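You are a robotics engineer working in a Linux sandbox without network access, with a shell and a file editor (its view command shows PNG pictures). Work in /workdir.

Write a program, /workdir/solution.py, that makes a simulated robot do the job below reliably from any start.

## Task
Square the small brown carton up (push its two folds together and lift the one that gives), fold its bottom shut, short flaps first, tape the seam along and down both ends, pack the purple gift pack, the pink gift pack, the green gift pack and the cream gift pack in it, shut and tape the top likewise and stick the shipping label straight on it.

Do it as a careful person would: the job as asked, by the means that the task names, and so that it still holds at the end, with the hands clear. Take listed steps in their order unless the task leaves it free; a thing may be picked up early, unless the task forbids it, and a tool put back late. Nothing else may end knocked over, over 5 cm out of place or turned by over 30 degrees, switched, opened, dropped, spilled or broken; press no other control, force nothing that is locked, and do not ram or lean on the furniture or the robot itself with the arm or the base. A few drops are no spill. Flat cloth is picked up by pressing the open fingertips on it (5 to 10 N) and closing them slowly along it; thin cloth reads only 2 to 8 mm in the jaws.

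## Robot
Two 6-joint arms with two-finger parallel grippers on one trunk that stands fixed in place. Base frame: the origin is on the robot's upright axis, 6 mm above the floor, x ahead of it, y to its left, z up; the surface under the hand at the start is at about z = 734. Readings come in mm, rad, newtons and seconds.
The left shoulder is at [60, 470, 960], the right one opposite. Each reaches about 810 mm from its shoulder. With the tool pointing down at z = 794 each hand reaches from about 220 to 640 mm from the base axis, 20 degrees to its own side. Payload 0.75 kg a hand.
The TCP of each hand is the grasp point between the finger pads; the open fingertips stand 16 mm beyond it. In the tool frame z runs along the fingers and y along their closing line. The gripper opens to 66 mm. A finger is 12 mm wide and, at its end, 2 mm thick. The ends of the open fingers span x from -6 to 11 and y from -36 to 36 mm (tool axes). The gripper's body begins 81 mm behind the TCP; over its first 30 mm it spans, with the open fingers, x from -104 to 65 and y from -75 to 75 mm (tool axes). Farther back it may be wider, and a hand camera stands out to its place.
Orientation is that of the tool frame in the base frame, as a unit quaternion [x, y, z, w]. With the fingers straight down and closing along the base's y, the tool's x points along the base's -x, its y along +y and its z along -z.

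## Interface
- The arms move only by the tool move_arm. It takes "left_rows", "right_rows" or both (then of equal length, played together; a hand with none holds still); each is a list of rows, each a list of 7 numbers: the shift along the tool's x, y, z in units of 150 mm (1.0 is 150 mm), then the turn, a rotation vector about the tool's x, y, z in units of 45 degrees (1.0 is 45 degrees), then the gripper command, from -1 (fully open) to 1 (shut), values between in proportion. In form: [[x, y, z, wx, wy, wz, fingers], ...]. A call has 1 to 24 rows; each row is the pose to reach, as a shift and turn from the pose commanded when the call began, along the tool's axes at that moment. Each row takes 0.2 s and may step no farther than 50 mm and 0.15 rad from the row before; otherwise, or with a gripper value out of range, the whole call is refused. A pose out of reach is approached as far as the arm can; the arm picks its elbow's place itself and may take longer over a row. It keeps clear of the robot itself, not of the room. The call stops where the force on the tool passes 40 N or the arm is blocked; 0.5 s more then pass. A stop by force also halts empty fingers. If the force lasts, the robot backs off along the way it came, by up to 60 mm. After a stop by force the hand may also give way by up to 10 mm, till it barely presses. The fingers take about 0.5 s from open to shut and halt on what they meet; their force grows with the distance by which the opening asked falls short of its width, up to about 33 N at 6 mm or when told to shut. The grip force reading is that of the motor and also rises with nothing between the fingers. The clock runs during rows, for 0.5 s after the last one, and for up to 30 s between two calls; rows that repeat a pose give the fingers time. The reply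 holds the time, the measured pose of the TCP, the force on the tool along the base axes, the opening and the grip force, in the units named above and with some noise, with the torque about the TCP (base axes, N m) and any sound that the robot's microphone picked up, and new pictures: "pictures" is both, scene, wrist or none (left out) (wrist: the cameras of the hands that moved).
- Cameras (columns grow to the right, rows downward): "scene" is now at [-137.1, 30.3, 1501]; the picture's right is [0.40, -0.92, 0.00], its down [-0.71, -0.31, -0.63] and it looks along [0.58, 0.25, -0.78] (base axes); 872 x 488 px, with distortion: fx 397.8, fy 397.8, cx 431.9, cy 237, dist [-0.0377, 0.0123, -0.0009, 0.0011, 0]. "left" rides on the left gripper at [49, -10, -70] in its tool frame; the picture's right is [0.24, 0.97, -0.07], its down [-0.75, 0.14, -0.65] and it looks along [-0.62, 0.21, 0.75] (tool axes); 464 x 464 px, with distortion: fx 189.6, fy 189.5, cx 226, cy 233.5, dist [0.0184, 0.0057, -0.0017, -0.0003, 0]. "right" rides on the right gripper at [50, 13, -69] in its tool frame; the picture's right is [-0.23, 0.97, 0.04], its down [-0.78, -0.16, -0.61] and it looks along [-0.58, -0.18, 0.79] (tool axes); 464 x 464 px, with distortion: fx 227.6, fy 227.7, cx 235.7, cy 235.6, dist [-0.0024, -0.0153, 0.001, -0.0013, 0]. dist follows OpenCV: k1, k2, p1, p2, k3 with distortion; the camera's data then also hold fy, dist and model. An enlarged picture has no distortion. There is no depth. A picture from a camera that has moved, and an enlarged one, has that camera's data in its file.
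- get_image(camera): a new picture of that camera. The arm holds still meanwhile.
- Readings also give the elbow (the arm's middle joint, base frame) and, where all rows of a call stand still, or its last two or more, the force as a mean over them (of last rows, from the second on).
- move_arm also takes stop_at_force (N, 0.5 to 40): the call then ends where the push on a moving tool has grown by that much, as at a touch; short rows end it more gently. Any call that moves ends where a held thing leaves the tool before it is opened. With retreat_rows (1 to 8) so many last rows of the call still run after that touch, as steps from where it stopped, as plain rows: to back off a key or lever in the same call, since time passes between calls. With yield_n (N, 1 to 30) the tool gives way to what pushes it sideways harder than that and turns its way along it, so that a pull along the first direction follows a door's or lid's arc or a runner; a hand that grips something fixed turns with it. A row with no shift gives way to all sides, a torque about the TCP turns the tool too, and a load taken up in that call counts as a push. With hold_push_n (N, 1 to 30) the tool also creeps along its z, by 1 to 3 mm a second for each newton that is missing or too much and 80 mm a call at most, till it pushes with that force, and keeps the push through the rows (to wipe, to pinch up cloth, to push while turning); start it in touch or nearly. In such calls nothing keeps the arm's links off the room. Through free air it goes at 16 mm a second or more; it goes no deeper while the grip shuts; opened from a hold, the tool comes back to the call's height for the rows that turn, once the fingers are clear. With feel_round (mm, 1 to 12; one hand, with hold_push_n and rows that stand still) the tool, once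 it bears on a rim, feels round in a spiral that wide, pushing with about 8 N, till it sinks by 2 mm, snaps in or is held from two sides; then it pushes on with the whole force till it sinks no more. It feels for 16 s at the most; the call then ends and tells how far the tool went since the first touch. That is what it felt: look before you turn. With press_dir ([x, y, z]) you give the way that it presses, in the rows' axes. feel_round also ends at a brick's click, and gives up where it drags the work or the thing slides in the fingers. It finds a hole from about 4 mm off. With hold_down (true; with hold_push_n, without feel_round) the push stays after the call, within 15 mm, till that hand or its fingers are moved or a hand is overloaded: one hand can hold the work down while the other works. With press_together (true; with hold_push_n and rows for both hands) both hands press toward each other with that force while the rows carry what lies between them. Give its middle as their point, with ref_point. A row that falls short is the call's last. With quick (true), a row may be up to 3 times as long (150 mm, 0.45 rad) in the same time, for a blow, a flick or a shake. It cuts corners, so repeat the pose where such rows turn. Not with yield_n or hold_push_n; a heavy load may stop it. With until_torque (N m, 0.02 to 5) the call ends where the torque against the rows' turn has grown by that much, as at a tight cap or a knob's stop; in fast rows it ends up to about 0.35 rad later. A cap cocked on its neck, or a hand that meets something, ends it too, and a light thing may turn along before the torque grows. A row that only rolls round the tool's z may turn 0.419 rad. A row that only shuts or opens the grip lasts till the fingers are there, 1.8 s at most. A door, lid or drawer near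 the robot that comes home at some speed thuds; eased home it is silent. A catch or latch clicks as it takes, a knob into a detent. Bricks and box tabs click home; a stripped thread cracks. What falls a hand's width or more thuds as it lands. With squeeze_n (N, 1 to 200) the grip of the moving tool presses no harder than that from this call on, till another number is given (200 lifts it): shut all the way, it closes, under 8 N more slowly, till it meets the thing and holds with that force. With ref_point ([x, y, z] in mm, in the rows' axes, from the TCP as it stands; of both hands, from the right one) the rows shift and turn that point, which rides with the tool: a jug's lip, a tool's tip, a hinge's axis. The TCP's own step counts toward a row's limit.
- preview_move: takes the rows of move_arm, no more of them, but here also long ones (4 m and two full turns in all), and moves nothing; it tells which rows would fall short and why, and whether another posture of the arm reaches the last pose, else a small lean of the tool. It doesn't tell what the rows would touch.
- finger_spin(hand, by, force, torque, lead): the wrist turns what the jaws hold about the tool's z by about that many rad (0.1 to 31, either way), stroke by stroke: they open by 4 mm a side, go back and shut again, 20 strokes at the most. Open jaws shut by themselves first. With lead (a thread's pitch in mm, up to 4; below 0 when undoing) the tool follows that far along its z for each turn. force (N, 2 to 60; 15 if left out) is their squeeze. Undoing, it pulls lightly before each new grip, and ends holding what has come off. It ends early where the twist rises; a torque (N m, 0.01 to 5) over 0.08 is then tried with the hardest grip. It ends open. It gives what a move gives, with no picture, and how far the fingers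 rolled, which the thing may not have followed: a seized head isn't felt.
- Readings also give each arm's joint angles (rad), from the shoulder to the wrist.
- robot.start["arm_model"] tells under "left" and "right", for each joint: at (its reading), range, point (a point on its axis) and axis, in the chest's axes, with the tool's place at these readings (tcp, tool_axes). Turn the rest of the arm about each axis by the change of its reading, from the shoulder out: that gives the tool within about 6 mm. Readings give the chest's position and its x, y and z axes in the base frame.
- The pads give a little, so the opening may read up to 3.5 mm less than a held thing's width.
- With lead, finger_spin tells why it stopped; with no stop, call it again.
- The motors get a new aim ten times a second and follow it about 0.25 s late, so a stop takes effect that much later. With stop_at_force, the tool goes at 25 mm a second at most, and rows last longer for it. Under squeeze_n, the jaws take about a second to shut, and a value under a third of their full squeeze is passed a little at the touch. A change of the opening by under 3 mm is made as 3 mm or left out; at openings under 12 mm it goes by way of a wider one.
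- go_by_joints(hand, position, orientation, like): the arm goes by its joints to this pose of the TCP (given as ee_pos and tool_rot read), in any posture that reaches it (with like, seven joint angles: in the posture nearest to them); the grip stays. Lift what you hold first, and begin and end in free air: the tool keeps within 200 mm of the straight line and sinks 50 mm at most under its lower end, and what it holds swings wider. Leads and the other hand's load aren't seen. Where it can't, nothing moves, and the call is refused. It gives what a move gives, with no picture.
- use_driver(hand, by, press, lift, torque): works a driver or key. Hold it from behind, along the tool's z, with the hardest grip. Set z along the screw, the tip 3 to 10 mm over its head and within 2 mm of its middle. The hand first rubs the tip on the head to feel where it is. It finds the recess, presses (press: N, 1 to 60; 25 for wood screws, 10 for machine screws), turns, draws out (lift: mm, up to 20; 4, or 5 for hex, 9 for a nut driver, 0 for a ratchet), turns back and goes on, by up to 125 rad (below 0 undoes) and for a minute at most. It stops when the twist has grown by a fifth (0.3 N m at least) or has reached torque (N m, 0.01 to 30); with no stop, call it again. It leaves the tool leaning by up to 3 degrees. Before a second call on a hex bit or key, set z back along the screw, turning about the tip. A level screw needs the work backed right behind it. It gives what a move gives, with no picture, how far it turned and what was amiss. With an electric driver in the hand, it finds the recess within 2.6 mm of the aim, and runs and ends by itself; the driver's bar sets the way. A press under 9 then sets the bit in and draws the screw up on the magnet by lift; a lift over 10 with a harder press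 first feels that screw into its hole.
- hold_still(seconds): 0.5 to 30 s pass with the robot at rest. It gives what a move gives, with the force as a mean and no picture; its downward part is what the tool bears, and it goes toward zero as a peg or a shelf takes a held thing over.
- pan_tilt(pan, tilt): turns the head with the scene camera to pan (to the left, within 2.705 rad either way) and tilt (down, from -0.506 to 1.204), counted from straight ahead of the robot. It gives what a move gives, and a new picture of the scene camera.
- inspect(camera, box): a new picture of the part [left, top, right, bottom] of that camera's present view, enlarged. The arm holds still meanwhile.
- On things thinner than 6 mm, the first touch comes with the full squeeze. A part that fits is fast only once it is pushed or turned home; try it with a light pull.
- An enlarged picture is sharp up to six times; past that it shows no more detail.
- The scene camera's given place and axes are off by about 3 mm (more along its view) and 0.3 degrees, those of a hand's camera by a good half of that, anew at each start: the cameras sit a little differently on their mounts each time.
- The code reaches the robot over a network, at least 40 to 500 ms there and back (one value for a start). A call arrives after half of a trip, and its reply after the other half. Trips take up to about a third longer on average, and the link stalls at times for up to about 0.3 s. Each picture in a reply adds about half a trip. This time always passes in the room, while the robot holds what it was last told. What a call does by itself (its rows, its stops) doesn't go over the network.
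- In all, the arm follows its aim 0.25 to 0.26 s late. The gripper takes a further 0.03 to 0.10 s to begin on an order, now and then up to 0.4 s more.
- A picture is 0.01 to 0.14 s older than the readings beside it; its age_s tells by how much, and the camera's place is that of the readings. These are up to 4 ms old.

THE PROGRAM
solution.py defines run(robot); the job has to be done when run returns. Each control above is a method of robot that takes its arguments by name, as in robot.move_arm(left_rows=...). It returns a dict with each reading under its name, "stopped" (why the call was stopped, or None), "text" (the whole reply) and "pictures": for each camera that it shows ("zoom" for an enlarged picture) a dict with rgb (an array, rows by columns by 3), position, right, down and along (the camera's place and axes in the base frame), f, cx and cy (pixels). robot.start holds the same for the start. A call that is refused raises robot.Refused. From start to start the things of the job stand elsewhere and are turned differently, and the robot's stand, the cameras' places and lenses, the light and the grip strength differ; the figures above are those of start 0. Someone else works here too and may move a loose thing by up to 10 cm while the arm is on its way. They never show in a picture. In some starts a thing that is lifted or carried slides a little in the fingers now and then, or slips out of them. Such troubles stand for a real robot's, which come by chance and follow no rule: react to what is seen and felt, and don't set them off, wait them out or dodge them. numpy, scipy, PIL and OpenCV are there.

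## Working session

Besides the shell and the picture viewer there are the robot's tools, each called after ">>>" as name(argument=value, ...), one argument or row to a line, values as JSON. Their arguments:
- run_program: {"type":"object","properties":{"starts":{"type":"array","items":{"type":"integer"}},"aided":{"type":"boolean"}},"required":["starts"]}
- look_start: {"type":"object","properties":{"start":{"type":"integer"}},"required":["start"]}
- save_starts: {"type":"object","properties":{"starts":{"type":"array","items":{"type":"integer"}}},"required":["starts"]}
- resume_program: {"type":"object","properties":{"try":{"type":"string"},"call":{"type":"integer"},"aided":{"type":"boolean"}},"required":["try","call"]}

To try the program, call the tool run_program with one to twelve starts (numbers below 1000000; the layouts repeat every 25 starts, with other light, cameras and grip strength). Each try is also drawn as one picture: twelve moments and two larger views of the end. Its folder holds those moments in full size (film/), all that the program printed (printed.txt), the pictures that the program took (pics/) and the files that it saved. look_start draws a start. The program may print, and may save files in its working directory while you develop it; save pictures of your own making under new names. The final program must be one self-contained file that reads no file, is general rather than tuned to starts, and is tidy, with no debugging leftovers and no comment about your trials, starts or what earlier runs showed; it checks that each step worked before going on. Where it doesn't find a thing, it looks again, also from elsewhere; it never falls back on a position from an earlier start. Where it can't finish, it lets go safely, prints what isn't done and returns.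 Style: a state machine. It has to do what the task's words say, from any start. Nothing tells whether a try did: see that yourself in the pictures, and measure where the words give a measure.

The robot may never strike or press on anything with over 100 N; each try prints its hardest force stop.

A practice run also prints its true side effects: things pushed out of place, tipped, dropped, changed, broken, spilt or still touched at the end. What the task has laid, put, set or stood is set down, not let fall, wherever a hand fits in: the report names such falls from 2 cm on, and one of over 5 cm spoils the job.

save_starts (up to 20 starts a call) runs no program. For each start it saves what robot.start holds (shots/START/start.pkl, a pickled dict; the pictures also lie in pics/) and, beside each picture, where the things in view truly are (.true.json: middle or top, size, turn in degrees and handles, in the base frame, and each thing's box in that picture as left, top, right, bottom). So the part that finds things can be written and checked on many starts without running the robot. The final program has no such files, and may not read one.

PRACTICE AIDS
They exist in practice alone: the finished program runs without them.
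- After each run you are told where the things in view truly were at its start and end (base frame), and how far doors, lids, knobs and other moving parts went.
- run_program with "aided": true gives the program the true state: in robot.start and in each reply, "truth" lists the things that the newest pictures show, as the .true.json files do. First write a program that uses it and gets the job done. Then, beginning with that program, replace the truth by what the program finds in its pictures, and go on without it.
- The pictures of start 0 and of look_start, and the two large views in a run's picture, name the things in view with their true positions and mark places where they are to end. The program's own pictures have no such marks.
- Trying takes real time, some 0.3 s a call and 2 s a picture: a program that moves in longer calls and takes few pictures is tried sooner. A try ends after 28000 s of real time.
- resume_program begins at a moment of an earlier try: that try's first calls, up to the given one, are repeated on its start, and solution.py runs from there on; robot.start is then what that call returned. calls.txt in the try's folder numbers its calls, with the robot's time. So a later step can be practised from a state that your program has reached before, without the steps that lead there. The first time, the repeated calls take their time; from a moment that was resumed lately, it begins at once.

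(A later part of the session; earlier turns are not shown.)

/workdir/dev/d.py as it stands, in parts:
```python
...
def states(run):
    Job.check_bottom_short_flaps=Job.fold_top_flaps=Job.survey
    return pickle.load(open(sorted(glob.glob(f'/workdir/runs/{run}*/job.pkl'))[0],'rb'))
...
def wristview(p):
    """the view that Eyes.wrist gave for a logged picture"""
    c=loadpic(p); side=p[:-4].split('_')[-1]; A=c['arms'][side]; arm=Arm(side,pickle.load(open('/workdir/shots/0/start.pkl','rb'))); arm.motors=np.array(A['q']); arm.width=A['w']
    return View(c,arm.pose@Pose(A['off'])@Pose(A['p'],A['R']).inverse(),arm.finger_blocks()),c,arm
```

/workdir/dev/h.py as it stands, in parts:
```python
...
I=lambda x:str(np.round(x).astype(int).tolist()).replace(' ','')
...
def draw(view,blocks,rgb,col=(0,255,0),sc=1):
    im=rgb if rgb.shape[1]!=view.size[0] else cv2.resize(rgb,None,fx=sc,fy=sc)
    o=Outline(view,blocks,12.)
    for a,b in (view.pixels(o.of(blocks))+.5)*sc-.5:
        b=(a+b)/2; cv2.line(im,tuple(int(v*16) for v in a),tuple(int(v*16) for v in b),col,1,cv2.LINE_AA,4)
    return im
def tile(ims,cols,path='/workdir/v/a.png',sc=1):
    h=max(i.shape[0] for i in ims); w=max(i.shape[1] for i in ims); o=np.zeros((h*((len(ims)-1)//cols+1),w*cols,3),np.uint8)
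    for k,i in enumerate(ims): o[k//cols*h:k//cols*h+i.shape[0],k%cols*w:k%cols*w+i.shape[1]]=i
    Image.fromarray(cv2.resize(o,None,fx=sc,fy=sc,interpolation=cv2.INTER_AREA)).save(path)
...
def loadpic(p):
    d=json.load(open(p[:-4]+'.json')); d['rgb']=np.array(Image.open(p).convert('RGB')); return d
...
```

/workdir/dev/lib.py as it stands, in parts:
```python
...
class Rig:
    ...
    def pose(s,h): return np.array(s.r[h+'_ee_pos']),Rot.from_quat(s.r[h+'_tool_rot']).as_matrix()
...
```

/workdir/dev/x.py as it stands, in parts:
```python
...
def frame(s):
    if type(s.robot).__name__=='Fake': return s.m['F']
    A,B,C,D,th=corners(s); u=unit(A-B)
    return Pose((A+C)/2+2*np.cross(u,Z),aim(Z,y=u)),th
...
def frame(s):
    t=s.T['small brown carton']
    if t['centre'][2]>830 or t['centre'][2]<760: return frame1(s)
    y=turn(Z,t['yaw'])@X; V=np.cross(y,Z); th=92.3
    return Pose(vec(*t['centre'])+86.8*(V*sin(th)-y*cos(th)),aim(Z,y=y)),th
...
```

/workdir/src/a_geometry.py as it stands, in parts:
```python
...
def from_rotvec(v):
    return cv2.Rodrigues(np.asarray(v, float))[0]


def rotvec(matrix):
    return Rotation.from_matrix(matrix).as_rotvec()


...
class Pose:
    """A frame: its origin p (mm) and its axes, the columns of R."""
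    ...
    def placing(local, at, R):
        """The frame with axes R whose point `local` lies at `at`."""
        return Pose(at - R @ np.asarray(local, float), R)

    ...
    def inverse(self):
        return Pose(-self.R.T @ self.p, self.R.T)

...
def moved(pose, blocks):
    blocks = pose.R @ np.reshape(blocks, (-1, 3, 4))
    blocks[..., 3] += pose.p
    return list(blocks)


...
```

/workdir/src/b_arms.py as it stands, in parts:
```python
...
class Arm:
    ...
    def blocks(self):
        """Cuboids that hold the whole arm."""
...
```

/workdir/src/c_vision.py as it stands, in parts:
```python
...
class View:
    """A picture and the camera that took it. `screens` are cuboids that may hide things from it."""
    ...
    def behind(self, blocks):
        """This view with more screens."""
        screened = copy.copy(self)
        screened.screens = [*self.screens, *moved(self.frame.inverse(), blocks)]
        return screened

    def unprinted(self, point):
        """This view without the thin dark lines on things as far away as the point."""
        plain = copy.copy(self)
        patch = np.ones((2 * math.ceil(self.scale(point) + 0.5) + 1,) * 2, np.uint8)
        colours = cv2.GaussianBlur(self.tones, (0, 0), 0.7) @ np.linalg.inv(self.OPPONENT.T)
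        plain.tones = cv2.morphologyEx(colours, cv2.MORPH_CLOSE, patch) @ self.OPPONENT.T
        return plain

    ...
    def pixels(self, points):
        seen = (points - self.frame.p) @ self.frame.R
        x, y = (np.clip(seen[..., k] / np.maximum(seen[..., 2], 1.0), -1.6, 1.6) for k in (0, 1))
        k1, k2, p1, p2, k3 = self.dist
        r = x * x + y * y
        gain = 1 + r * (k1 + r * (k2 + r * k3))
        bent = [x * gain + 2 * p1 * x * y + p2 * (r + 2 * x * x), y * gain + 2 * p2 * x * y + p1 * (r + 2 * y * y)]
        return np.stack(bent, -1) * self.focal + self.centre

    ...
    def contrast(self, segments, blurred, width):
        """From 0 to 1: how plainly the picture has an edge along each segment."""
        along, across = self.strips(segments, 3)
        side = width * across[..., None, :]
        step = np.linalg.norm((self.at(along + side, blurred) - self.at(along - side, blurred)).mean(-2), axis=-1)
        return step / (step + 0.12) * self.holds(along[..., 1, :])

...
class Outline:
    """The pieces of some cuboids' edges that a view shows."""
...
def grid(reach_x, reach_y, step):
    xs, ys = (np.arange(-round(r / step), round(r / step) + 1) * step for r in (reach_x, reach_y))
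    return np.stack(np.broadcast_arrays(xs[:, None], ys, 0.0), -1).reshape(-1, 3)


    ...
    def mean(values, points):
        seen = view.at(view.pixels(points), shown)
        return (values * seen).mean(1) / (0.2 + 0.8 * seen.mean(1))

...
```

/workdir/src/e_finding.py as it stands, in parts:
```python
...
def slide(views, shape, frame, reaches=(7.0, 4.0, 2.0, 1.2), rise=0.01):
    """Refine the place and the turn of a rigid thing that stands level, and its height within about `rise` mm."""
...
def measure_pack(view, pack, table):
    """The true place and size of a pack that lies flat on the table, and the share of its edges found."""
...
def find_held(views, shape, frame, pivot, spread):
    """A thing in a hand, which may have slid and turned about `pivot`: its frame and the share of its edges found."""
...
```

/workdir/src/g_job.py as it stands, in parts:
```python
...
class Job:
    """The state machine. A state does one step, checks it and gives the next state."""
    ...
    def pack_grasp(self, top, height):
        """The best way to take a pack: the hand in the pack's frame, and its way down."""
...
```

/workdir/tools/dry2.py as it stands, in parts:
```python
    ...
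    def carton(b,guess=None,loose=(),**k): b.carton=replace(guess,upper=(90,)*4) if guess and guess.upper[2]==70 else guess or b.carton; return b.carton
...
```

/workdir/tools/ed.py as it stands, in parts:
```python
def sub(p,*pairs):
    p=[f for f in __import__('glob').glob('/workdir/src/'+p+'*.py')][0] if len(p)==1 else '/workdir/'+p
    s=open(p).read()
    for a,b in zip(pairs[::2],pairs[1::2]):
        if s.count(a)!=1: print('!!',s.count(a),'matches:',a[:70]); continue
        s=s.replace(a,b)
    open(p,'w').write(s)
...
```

View /workdir/v/a.png

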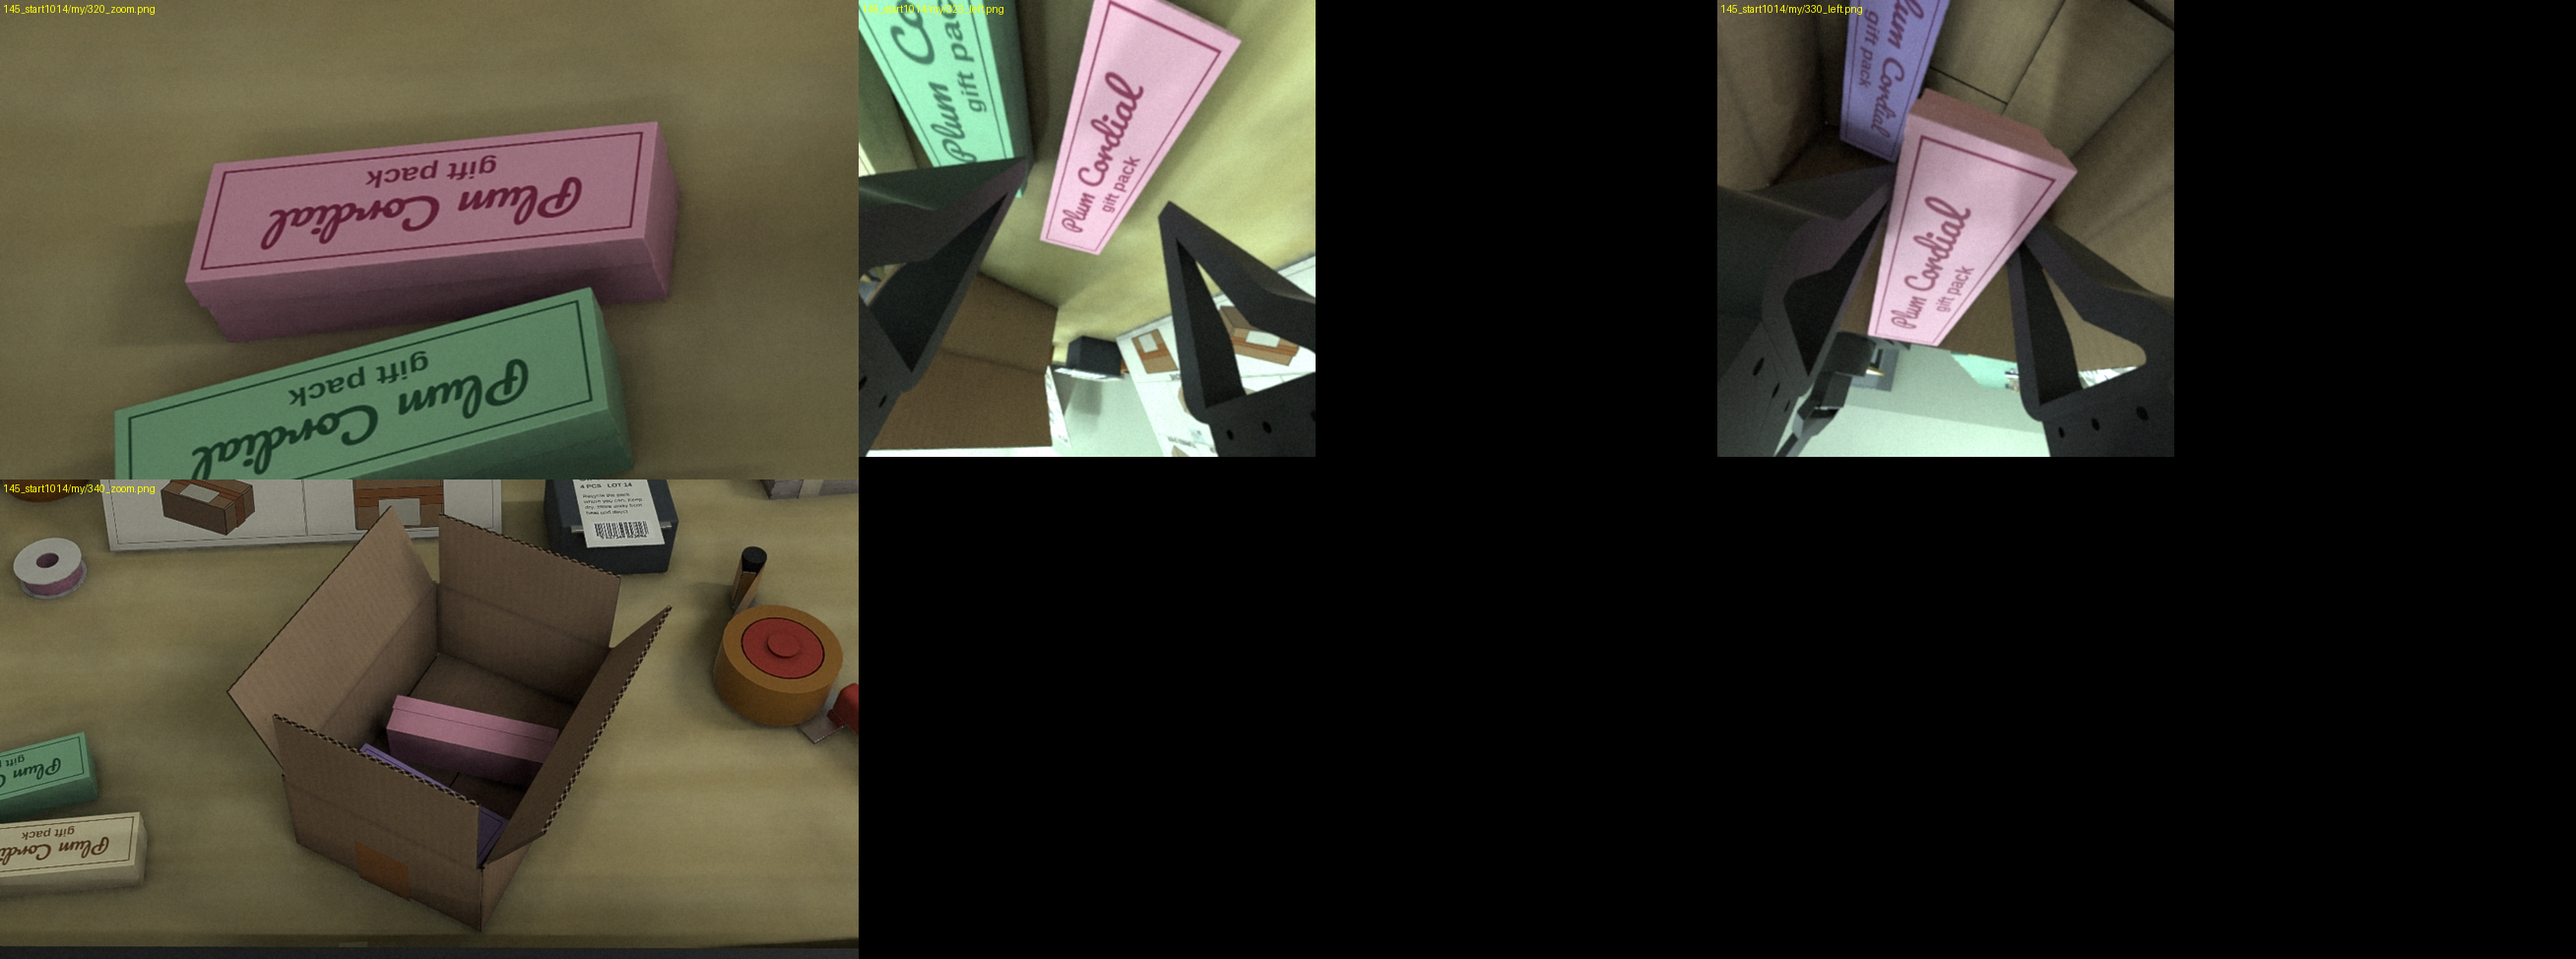

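```bash
cd /workdir && cat > tools/still2.py <<'E'
import sys; sys.path.insert(0,'/workdir/dev')
from d import *
def sview(p,job):
    c=loadpic(p); return View(c,Pose(c['shift']))
def case(R,k,zoom,wr):
    S=states(R); job=pickle.loads(S[k]); b=job.bench; c=next(c for c in Job.SLOTS if c in b.packs); pk=b.packs[c]
    z=sview(f'/workdir/runs/{R}/my/{zoom}_zoom.png',job)
    pk2,sh=measure_pack(z.behind(b.carton.blocks()).unprinted(pk.top.p),pk,b.table)
    print(R,c,I(pk.top.p),I(pk2.top.p),pk2.size,b.pack_size,round(sh,2))
    v,cc,arm=wristview(f'/workdir/runs/{R}/my/{wr}_left.png'); u=v.unprinted(pk2.top.p)
    T=[(*slide([u],pk2.shape,pk2.top@Pose(by),(14,10,7,4,2,2),.01),by) for by in grid(100,20,20)]
    T.sort(key=lambda t:-t[1])
    for f,s,by in T[:4]+[t for t in T if not t[2].any()]: print('  ',by,round(s,2),I((pk2.top.inverse()@f).p),round((pk2.top.inverse()@f).yaw))
    im=draw(v,pk2.blocks(),cc['rgb'].copy(),(0,0,255),2); im=draw(v,moved(T[0][0],pk2.shape),im,(255,0,0),2)
    return im
if __name__=='__main__':
    tile([case('145_start1014',317,320,323),case('145_start1003',301,304,307)],2)
E
python3 tools/still2.py
```

```text
145_start1014 pink [446,388,768] [446,388,768] [144.9  49.9  35.9] [144.8  49.9  35.9] 0.81
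   [0. 0. 0.] 0.74 [22,-1,0] 0
   [20.  0.  0.] 0.74 [22,-1,0] 0
   [-20.   0.   0.] 0.63 [-24,-1,0] 0
   [-40.   0.   0.] 0.62 [-43,-2,0] 1
   [0. 0. 0.] 0.74 [22,-1,0] 0
145_start1003 pink [663,219,774] [663,219,775] [136.9  47.   32.7] [136.8  47.1  32.4] 0.86
   [-100.   20.    0.] 0.76 [-101,16,0] -2
   [-100.    0.    0.] 0.71 [-98,-8,0] 0
   [-80.  20.   0.] 0.71 [-89,21,0] 1
   [-100.  -20.    0.] 0.7 [-101,-14,0] 1
   [0. 0. 0.] 0.45 [-10,1,0] 0
```

View /workdir/v/a.png

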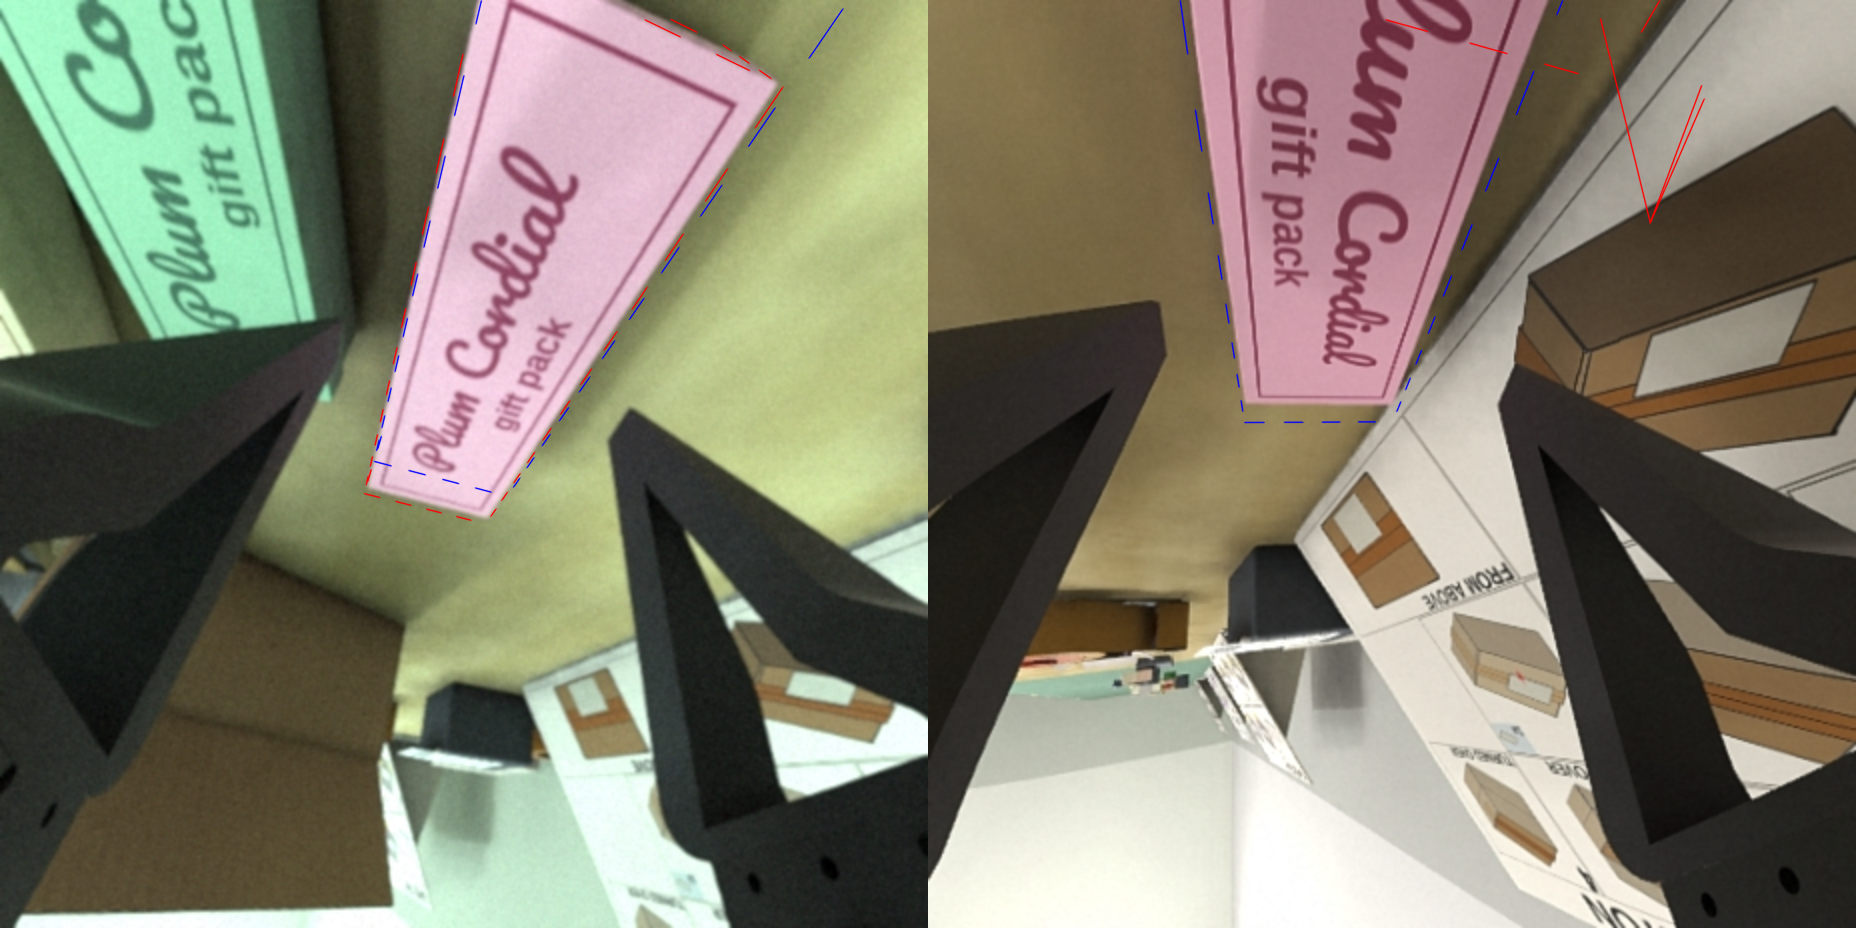

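```bash
cd /workdir && cat > tools/held2.py <<'E'
import sys; sys.path.insert(0,'/workdir/dev')
from d import *
def case(R,k,wr,lean=12):
    S=states(R); job=pickle.loads(S[k]); b=job.bench; c=next(c for c in Job.SLOTS if c in b.packs); pk=b.packs[c]
    grip=job.pack_grasp(pk.top,pk.size[2])[0]
    v,cc,arm=wristview(f'/workdir/runs/{R}/my/{wr}_left.png'); ex=arm.pose@grip.inverse(); u=v.unprinted(ex.p)
    seen,share=find_held([u],pk.shape,ex,grip.p,(6,1,4,2,10,2)); d=ex.inverse()@seen
    print(R,c,round(share,2),I(d@grip.p-grip.p),I(np.degrees(rotvec(d.R))),vec(*seen.gap(ex))@(1,100),grip.p)
    im=draw(v,moved(ex,pk.shape),cc['rgb'].copy(),(0,0,255),2); return draw(v,moved(seen,pk.shape),im,(255,0,0),2)
if __name__=='__main__':
    tile([case('145_start1014',317,330),case('145_start1014',296,309)],2)
E
python3 tools/held2.py; grep -ho "H0\.[0-9]*\[[^ ]*" runs/1{35,36,43,45}_*/out.txt | wc -l;  grep -h "pack_gift F" runs/1{35,36,43,45}_*/out.txt | grep -o "S0\.[0-9]*/0\.[0-9]*\[[^ ]* .*H0\.[0-9]*\[[^ ]*" | sed 's/ .*#[0-9]*H/ H/' | sort -t'H' -k2 | awk 'NR<=30'
```

```text
145_start1014 pink 0.6 [-16,0,3] [0,10,0] 31.145526649449923 [-12.6   0.  -10.7]
145_start1014 purple 0.78 [-7,-1,-1] [3,0,-1] 12.057951251871712 [-12.6   0.  -10.9]
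265
S0.45/0.70[-7,-9,0] H0.50[-16,-2,1][-1,-2,-1]
S0.68/0.85[-11,-2,0] H0.52[0,-1,5][1,0,1]
S0.57/0.80[2,2,0] H0.53[-13,-1,0][0,-2,-1]
S0.45/0.82[1,2,0] H0.53[-14,-1,2][-1,-3,-1]
S0.58/0.81[-5,1,0] H0.54[-13,-3,3][0,-1,0]
S0.59/0.80[1,2,0] H0.55[-12,0,1][-1,-2,-1]
S0.70/0.84[-9,1,0] H0.57[-6,-2,0][1,6,0]
S0.63/0.80[-3,3,0] H0.58[-10,-3,2][1,1,0]
S0.58/0.81[2,2,0] H0.58[-10,0,2][0,-2,-1]
S0.45/0.74[-1,-10,0] H0.58[-13,-1,4][-1,-4,2]
S0.68/0.84[2,3,0] H0.58[-15,-2,1][-1,0,0]
S0.51/0.84[22,-1,0] H0.60[-15,0,2][0,10,0]
S0.58/0.76[4,0,0] H0.62[-14,-1,3][-1,-3,1]
S0.71/0.85[-4,1,0] H0.63[-11,-2,2][1,-2,1]
S0.42/0.76[3,-1,0] H0.63[-12,0,0][0,-2,0]
S0.44/0.78[4,-3,0] H0.63[-14,0,-2][0,-2,-1]
S0.49/0.76[-3,0,0] H0.66[-5,0,2][0,-5,3]
S0.70/0.85[5,1,0] H0.66[-8,0,4][0,-2,1]
S0.72/0.85[-1,0,0] H0.68[-10,-3,2][0,0,0]
S0.31/0.56[-14,-1,0] H0.68[-11,0,-5][2,-1,-1]
S0.57/0.79[6,0,0] H0.69[-7,-2,2][0,1,-1]
S0.70/0.84[-10,0,0] H0.69[-7,-2,4][1,2,-1]
S0.58/0.81[5,-3,0] H0.70[-9,-2,3][-1,0,0]
S0.57/0.78[-6,-1,0] H0.71[-6,-2,0][2,1,0]
S0.72/0.85[-7,4,0] H0.71[-7,-2,4][1,2,0]
S0.58/0.79[-7,-1,0] H0.71[-8,-2,-1][2,1,0]
S0.57/0.80[-3,0,0] H0.71[-8,-2,3][0,0,-1]
S0.51/0.80[9,-3,0] H0.72[10,1,-4][0,0,1]
S0.46/0.79[5,-3,0] H0.72[11,1,-5][0,0,2]
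S0.44/0.80[9,-4,0] H0.73[-10,0,4][0,-3,1]
```

View /workdir/v/a.png

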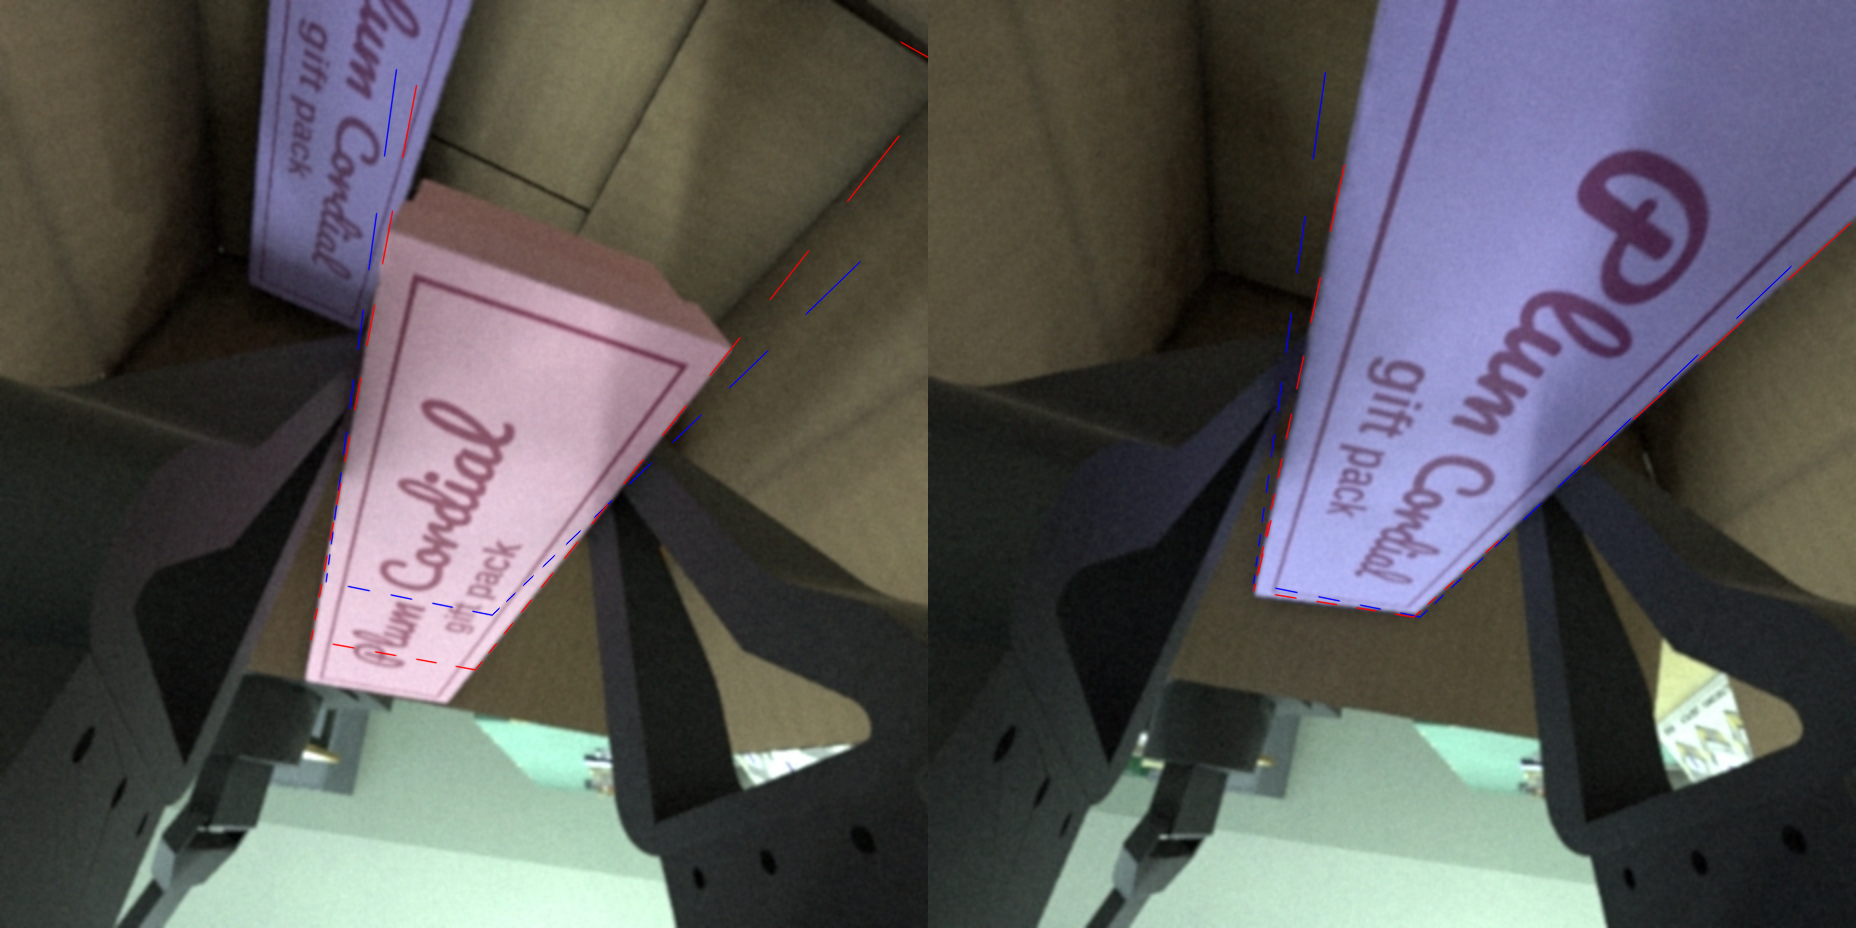

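```bash
cd /workdir && cat tools/ed.py | head -20; nproc; cd tools && python3 - <<'E'
from ed import *
sub('c',"        r = x * x + y * y\n","        r = np.minimum(x * x + y * y, ((self.size / 2 / self.focal) ** 2).sum())\n")
E
cd .. && cat > tools/held3.py <<'E'
import sys; sys.path.insert(0,'/workdir/dev')
from d import *
from multiprocessing import Pool
cv2.setNumThreads(1)
def cases(runs):
    for R in sorted(glob.glob('/workdir/runs/1*_start*')):
        if int(R[14:17]) not in runs or not os.path.exists(R+'/out.txt'): continue
        for l in open(R+'/out.txt'):
            m=re.match(r'@(\d+) pack_gift .*#(\d+)H0',l)
            if m and os.path.exists(f'{R}/my/{int(m[2]):03d}_left.png'): yield R[14:],int(m[1]),int(m[2])
def setup(R,k,wr):
    job=pickle.loads(states(R)[k]); b=job.bench; c=next(c for c in Job.SLOTS if c in b.packs); pk=b.packs[c]
    v,cc,arm=wristview(f'/workdir/runs/{R}/my/{wr:03d}_left.png')
    lean=max(12,6*round(math.degrees(math.acos(-arm.pose.R[2,2]))/6))
    grip=Pose.placing(TIP,(-14,0,9-pk.size[2]),aim(-Z*cos(lean)-X*sin(lean),x=X))
    return c,pk,v,cc,grip,arm.pose@grip.inverse(),lean
def one(a):
    c,pk,v,cc,grip,ex,lean=setup(*a); u=v.unprinted(ex.p)
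    old=find_held([u],pk.shape,ex,grip.p,(6,1,4,2,10,2)); t=time.process_time()
    new=[(*find_held([u],pk.shape,ex@Pose(x*X),grip.p-x*X,(3,1,4,2,10,2)),x) for x in range(-60,61,12)]
    f=lambda r:(round(r[1],2),*np.round((ex.inverse()@r[0]).p).astype(int).tolist(),round(math.degrees(rotvec((ex.inverse()@r[0]).R)[1])))
    return a,c,lean,f(old),[f(n) for n in new],old[0],[n[0] for n in new],time.process_time()-t
if __name__=='__main__':
    with Pool(2) as p: A=p.map(one,list(cases((135,136,142,143,145))))
    pickle.dump(A,open('/tmp/held3.pkl','wb')); print(len(A),np.mean([a[-1] for a in A]))
    for a in A:
        best=max(a[4],key=lambda n:n[0]-0.001*abs(n[1]))
        if abs(best[1])>13 or abs(best[1]-a[3][1])>9 or best[0]<.6: print(*a[0],a[1],a[2],a[3],'->',best,'mid',a[4][5])
E
OMP_NUM_THREADS=1 python3 tools/held3.py | cut -c1-170
```

```text
def sub(p,*pairs):
    p=[f for f in __import__('glob').glob('/workdir/src/'+p+'*.py')][0] if len(p)==1 else '/workdir/'+p
    s=open(p).read()
    for a,b in zip(pairs[::2],pairs[1::2]):
        if s.count(a)!=1: print('!!',s.count(a),'matches:',a[:70]); continue
        s=s.replace(a,b)
    open(p,'w').write(s)
def fn(p,name,new):
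    """replace a whole def"""
    import re
    p=[f for f in __import__('glob').glob('/workdir/src/'+p+'*.py')][0]; s=open(p).read()
    m=re.search(r'^( *)def '+name+r'\(.*?\n(?=\n+(?:\1\S|\S)|\n*\Z)',s,re.S|re.M)
    s=s[:m.start()]+(new.strip('\n')+'\n' if new else '')+s[m.end()+(0 if new else 1):]; open(p,'w').write(s)
2
183 0.21826130668306
135_start67 367 380 green 12 (np.float32(0.63), -12, -2, 3, -2) -> (np.float32(0.71), 1, -3, 2, 1) mid (np.float32(0.71), -6, -2, 3, -2)
135_start76 319 332 green 12 (np.float32(0.66), -10, 0, 5, -3) -> (np.float32(0.78), 3, -2, 4, 0) mid (np.float32(0.71), -6, -2, 3, 0)
135_start76 338 359 cream 12 (np.float32(0.54), -16, -2, 1, -2) -> (np.float32(0.71), -5, -2, 3, 0) mid (np.float32(0.71), -5, -2, 3, 0)
135_start79 323 336 pink 12 (np.float32(0.53), -14, -1, 0, -2) -> (np.float32(0.79), 2, -2, 2, 1) mid (np.float32(0.78), -3, -2, 2, 0)
135_start83 339 352 cream 12 (np.float32(0.63), -12, 0, 0, -2) -> (np.float32(0.78), -2, 0, 2, -1) mid (np.float32(0.78), -2, 0, 2, -1)
135_start87 343 356 cream 12 (np.float32(0.55), -12, 0, 2, -2) -> (np.float32(0.82), -2, 0, 3, 0) mid (np.float32(0.82), -2, 0, 3, 0)
136_start88 339 353 green 12 (np.float32(0.53), -14, -1, 2, -3) -> (np.float32(0.74), -3, -2, 4, 0) mid (np.float32(0.74), -3, -2, 4, 0)
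136_start90 331 345 green 12 (np.float32(0.7), -8, -2, 3, 0) -> (np.float32(0.73), 3, -2, 3, 1) mid (np.float32(0.73), -6, -2, 3, 0)
136_start91 302 316 pink 12 (np.float32(0.69), -7, -2, 4, 2) -> (np.float32(0.73), -14, -2, 4, 2) mid (np.float32(0.69), -6, -2, 4, 2)
142_start110 279 300 purple 12 (np.float32(0.7), -10, -3, 3, 0) -> (np.float32(0.59), 10, -1, -8, 17) mid (np.float32(0.57), 1, -1, -7, 12)
143_start112 299 312 pink 12 (np.float32(0.74), -7, -2, 3, 0) -> (np.float32(0.74), 3, -2, 3, 1) mid (np.float32(0.73), -6, -2, 3, 0)
143_start116 342 355 pink 12 (np.float32(0.71), -8, -3, 3, 1) -> (np.float32(0.62), 35, -3, 2, 1) mid (np.float32(0.56), -3, -2, -4, 8)
143_start118 287 306 purple 12 (np.float32(0.76), -12, -1, -4, 0) -> (np.float32(0.81), -14, -1, -4, 0) mid (np.float32(0.76), -11, -1, -4, 0)
143_start119 277 290 purple 12 (np.float32(0.72), 12, 1, -5, 0) -> (np.float32(0.73), 15, 1, -5, 1) mid (np.float32(0.72), 7, 1, -5, 0)
143_start119 298 311 pink 12 (np.float32(0.63), -14, 0, -1, -2) -> (np.float32(0.8), -3, 0, 0, 0) mid (np.float32(0.8), -3, 0, 0, 0)
145_start1014 317 330 pink 12 (np.float32(0.6), -14, 0, 0, 10) -> (np.float32(0.85), -45, 0, 6, 9) mid (np.float32(0.66), -4, -1, -1, 10)
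145_start1017 384 397 green 12 (np.float32(0.54), -13, -3, 3, -1) -> (np.float32(0.78), 0, -3, 4, 0) mid (np.float32(0.78), 0, -3, 4, 0)
```

```bash
cd /workdir && cat > tools/held4.py <<'E'
from held3 import *
def held(views, shape, frame, pivot, spread, slides=(0,)):
    def placed(numbers):
        return frame @ Pose.placing(pivot, pivot + numbers[:3], from_rotvec(np.radians(numbers[3:])))
    view=views[0]; blurred=cv2.GaussianBlur(view.tones, (0, 0), 3.0); out=[]
    for slid in slides:
        trials = [vec(slid+x, 0, z, 0, pitch, 0) for x in (-4,0,4) for z in (-4,0,4) for pitch in np.arange(-30, 45, 2.0)]
        outline = Outline(view, moved(frame@Pose(slid*X), shape))
        edges = np.array([outline.of(moved(placed(trial), shape)) for trial in trials])
        best=trials[view.contrast(edges, blurred, 3.0).sum(1).argmax()]
        numbers, share = fit(views, lambda n: moved(placed(n), shape), best, spread, (7, 5, 3, 2, 1.5))
        out.append((placed(numbers), float(share)))
    return out
def one(a):
    c,pk,v,cc,grip,ex,lean=setup(*a); u=v.unprinted(ex.p)
    f=lambda r:(round(float(r[1]),2),*np.round((ex.inverse()@r[0]).p).astype(int).tolist(),round(math.degrees(rotvec((ex.inverse()@r[0]).R)[1])))
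    A=[f(find_held([u],pk.shape,ex@Pose(x*X),grip.p-x*X,(6,1,4,2,10,2))) for x in range(-60,61,12)]
    B=[f(r) for r in held([u],pk.shape,ex,grip.p,(6,1,4,2,10,2),range(-60,61,12))]
    return a,c,A,B
if __name__=='__main__':
    with Pool(2) as p: A=p.map(one,list(cases((135,136,142,143,145))))
    pickle.dump(A,open('/tmp/held4.pkl','wb'))
    for i in (2,3):
        bs=[max(a[i],key=lambda n:n[0]-0.003*abs(n[1])) for a in A]; print('variant',i,np.mean(bs,0),np.std(bs,0),np.percentile([100*b[0] for b in bs],[0,5,50]))
        for a,b in zip(A,bs):
            if abs(b[1])>11 or b[0]<.62 or abs(b[4])>4: print('  ',*a[0],a[1],b,'mid',a[i][5])
E
cd tools && OMP_NUM_THREADS=1 python3 held4.py | cut -c1-170
```

```text
variant 2 [ 0.8 -2.6 -0.9 -0.6  0.6] [0.  4.8 0.9 2.9 1.6] [54. 71. 80.]
   135_start76 338 359 cream (0.62, 6, -2, -6, 10) mid (0.54, -16, -2, 1, -2)
   135_start80 325 338 green (0.82, -12, -1, -6, 0) mid (0.68, -10, -1, -5, -1)
   136_start91 302 316 pink (0.73, -14, -2, 4, 1) mid (0.69, -7, -2, 4, 2)
   136_start92 381 394 green (0.61, -4, -2, 5, -1) mid (0.61, -4, -2, 5, -1)
   136_start93 278 291 purple (0.82, -12, -2, -3, 0) mid (0.82, -12, -2, -3, 0)
   136_start96 327 341 pink (0.79, 1, -1, -5, 6) mid (0.79, 1, -1, -5, 6)
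   143_start118 287 306 purple (0.81, -14, -1, -4, 0) mid (0.76, -12, -1, -4, 0)
   145_start1014 317 330 pink (0.85, -45, 0, 6, 9) mid (0.6, -14, 0, 0, 10)
   145_start1017 363 376 pink (0.81, 1, -1, -7, 5) mid (0.81, 1, -1, -7, 5)
   145_start1017 384 397 green (0.54, 10, -2, -3, 10) mid (0.54, -13, -3, 3, -1)
variant 3 [ 0.8 -2.7 -0.9 -0.4  0.5] [0.  4.7 0.9 3.  1.3] [58. 71. 80.]
   135_start78 331 348 pink (0.58, -12, 0, 3, -5) mid (0.51, -10, -1, 0, -3)
   135_start80 325 338 green (0.76, -12, -1, -6, 0) mid (0.76, -12, -1, -6, 0)
   135_start80 346 361 cream (0.77, -15, -1, -11, 0) mid (0.69, -4, -1, -11, 0)
   136_start93 278 291 purple (0.82, -12, -2, -3, 0) mid (0.75, -8, -2, -2, 1)
   136_start96 327 341 pink (0.8, 0, -1, -5, 6) mid (0.8, 2, -1, -5, 6)
   136_start99 385 398 pink (0.81, -12, -2, 0, 1) mid (0.79, -8, -2, 0, 1)
   143_start118 287 306 purple (0.8, -16, -1, -4, 0) mid (0.75, -11, -1, -4, 0)
   145_start1014 317 330 pink (0.85, -45, 0, 6, 10) mid (0.66, -3, -1, -2, 10)
   145_start1017 363 376 pink (0.81, 2, -1, -7, 5) mid (0.81, 2, -1, -7, 5)
```

```bash
cd /workdir && cat > tools/held5.py <<'E'
from held4 import *
ims=[]
for a in (('135_start78',331,348),('136_start92',381,394),('135_start80',346,361),('143_start118',287,306),('145_start1017',384,397),('135_start76',338,359)):
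    c,pk,v,cc,grip,ex,lean=setup(*a); u=v.unprinted(ex.p)
    r=max(held([u],pk.shape,ex,grip.p,(6,1,4,2,10,2),range(-60,61,12)),key=lambda r:r[1]-.003*abs((ex.inverse()@r[0]).p[0]))
    rgb=np.clip(np.exp(u.tones@np.linalg.inv(View.OPPONENT.T))-12,0,255).astype(np.uint8)
    im=draw(v,moved(ex,pk.shape),rgb,(0,0,255),1.3); ims.append(draw(v,moved(r[0],pk.shape),im,(255,0,0),1.3))
tile(ims,3)
E
cd tools && python3 held5.py
```

```text
(no output)
```

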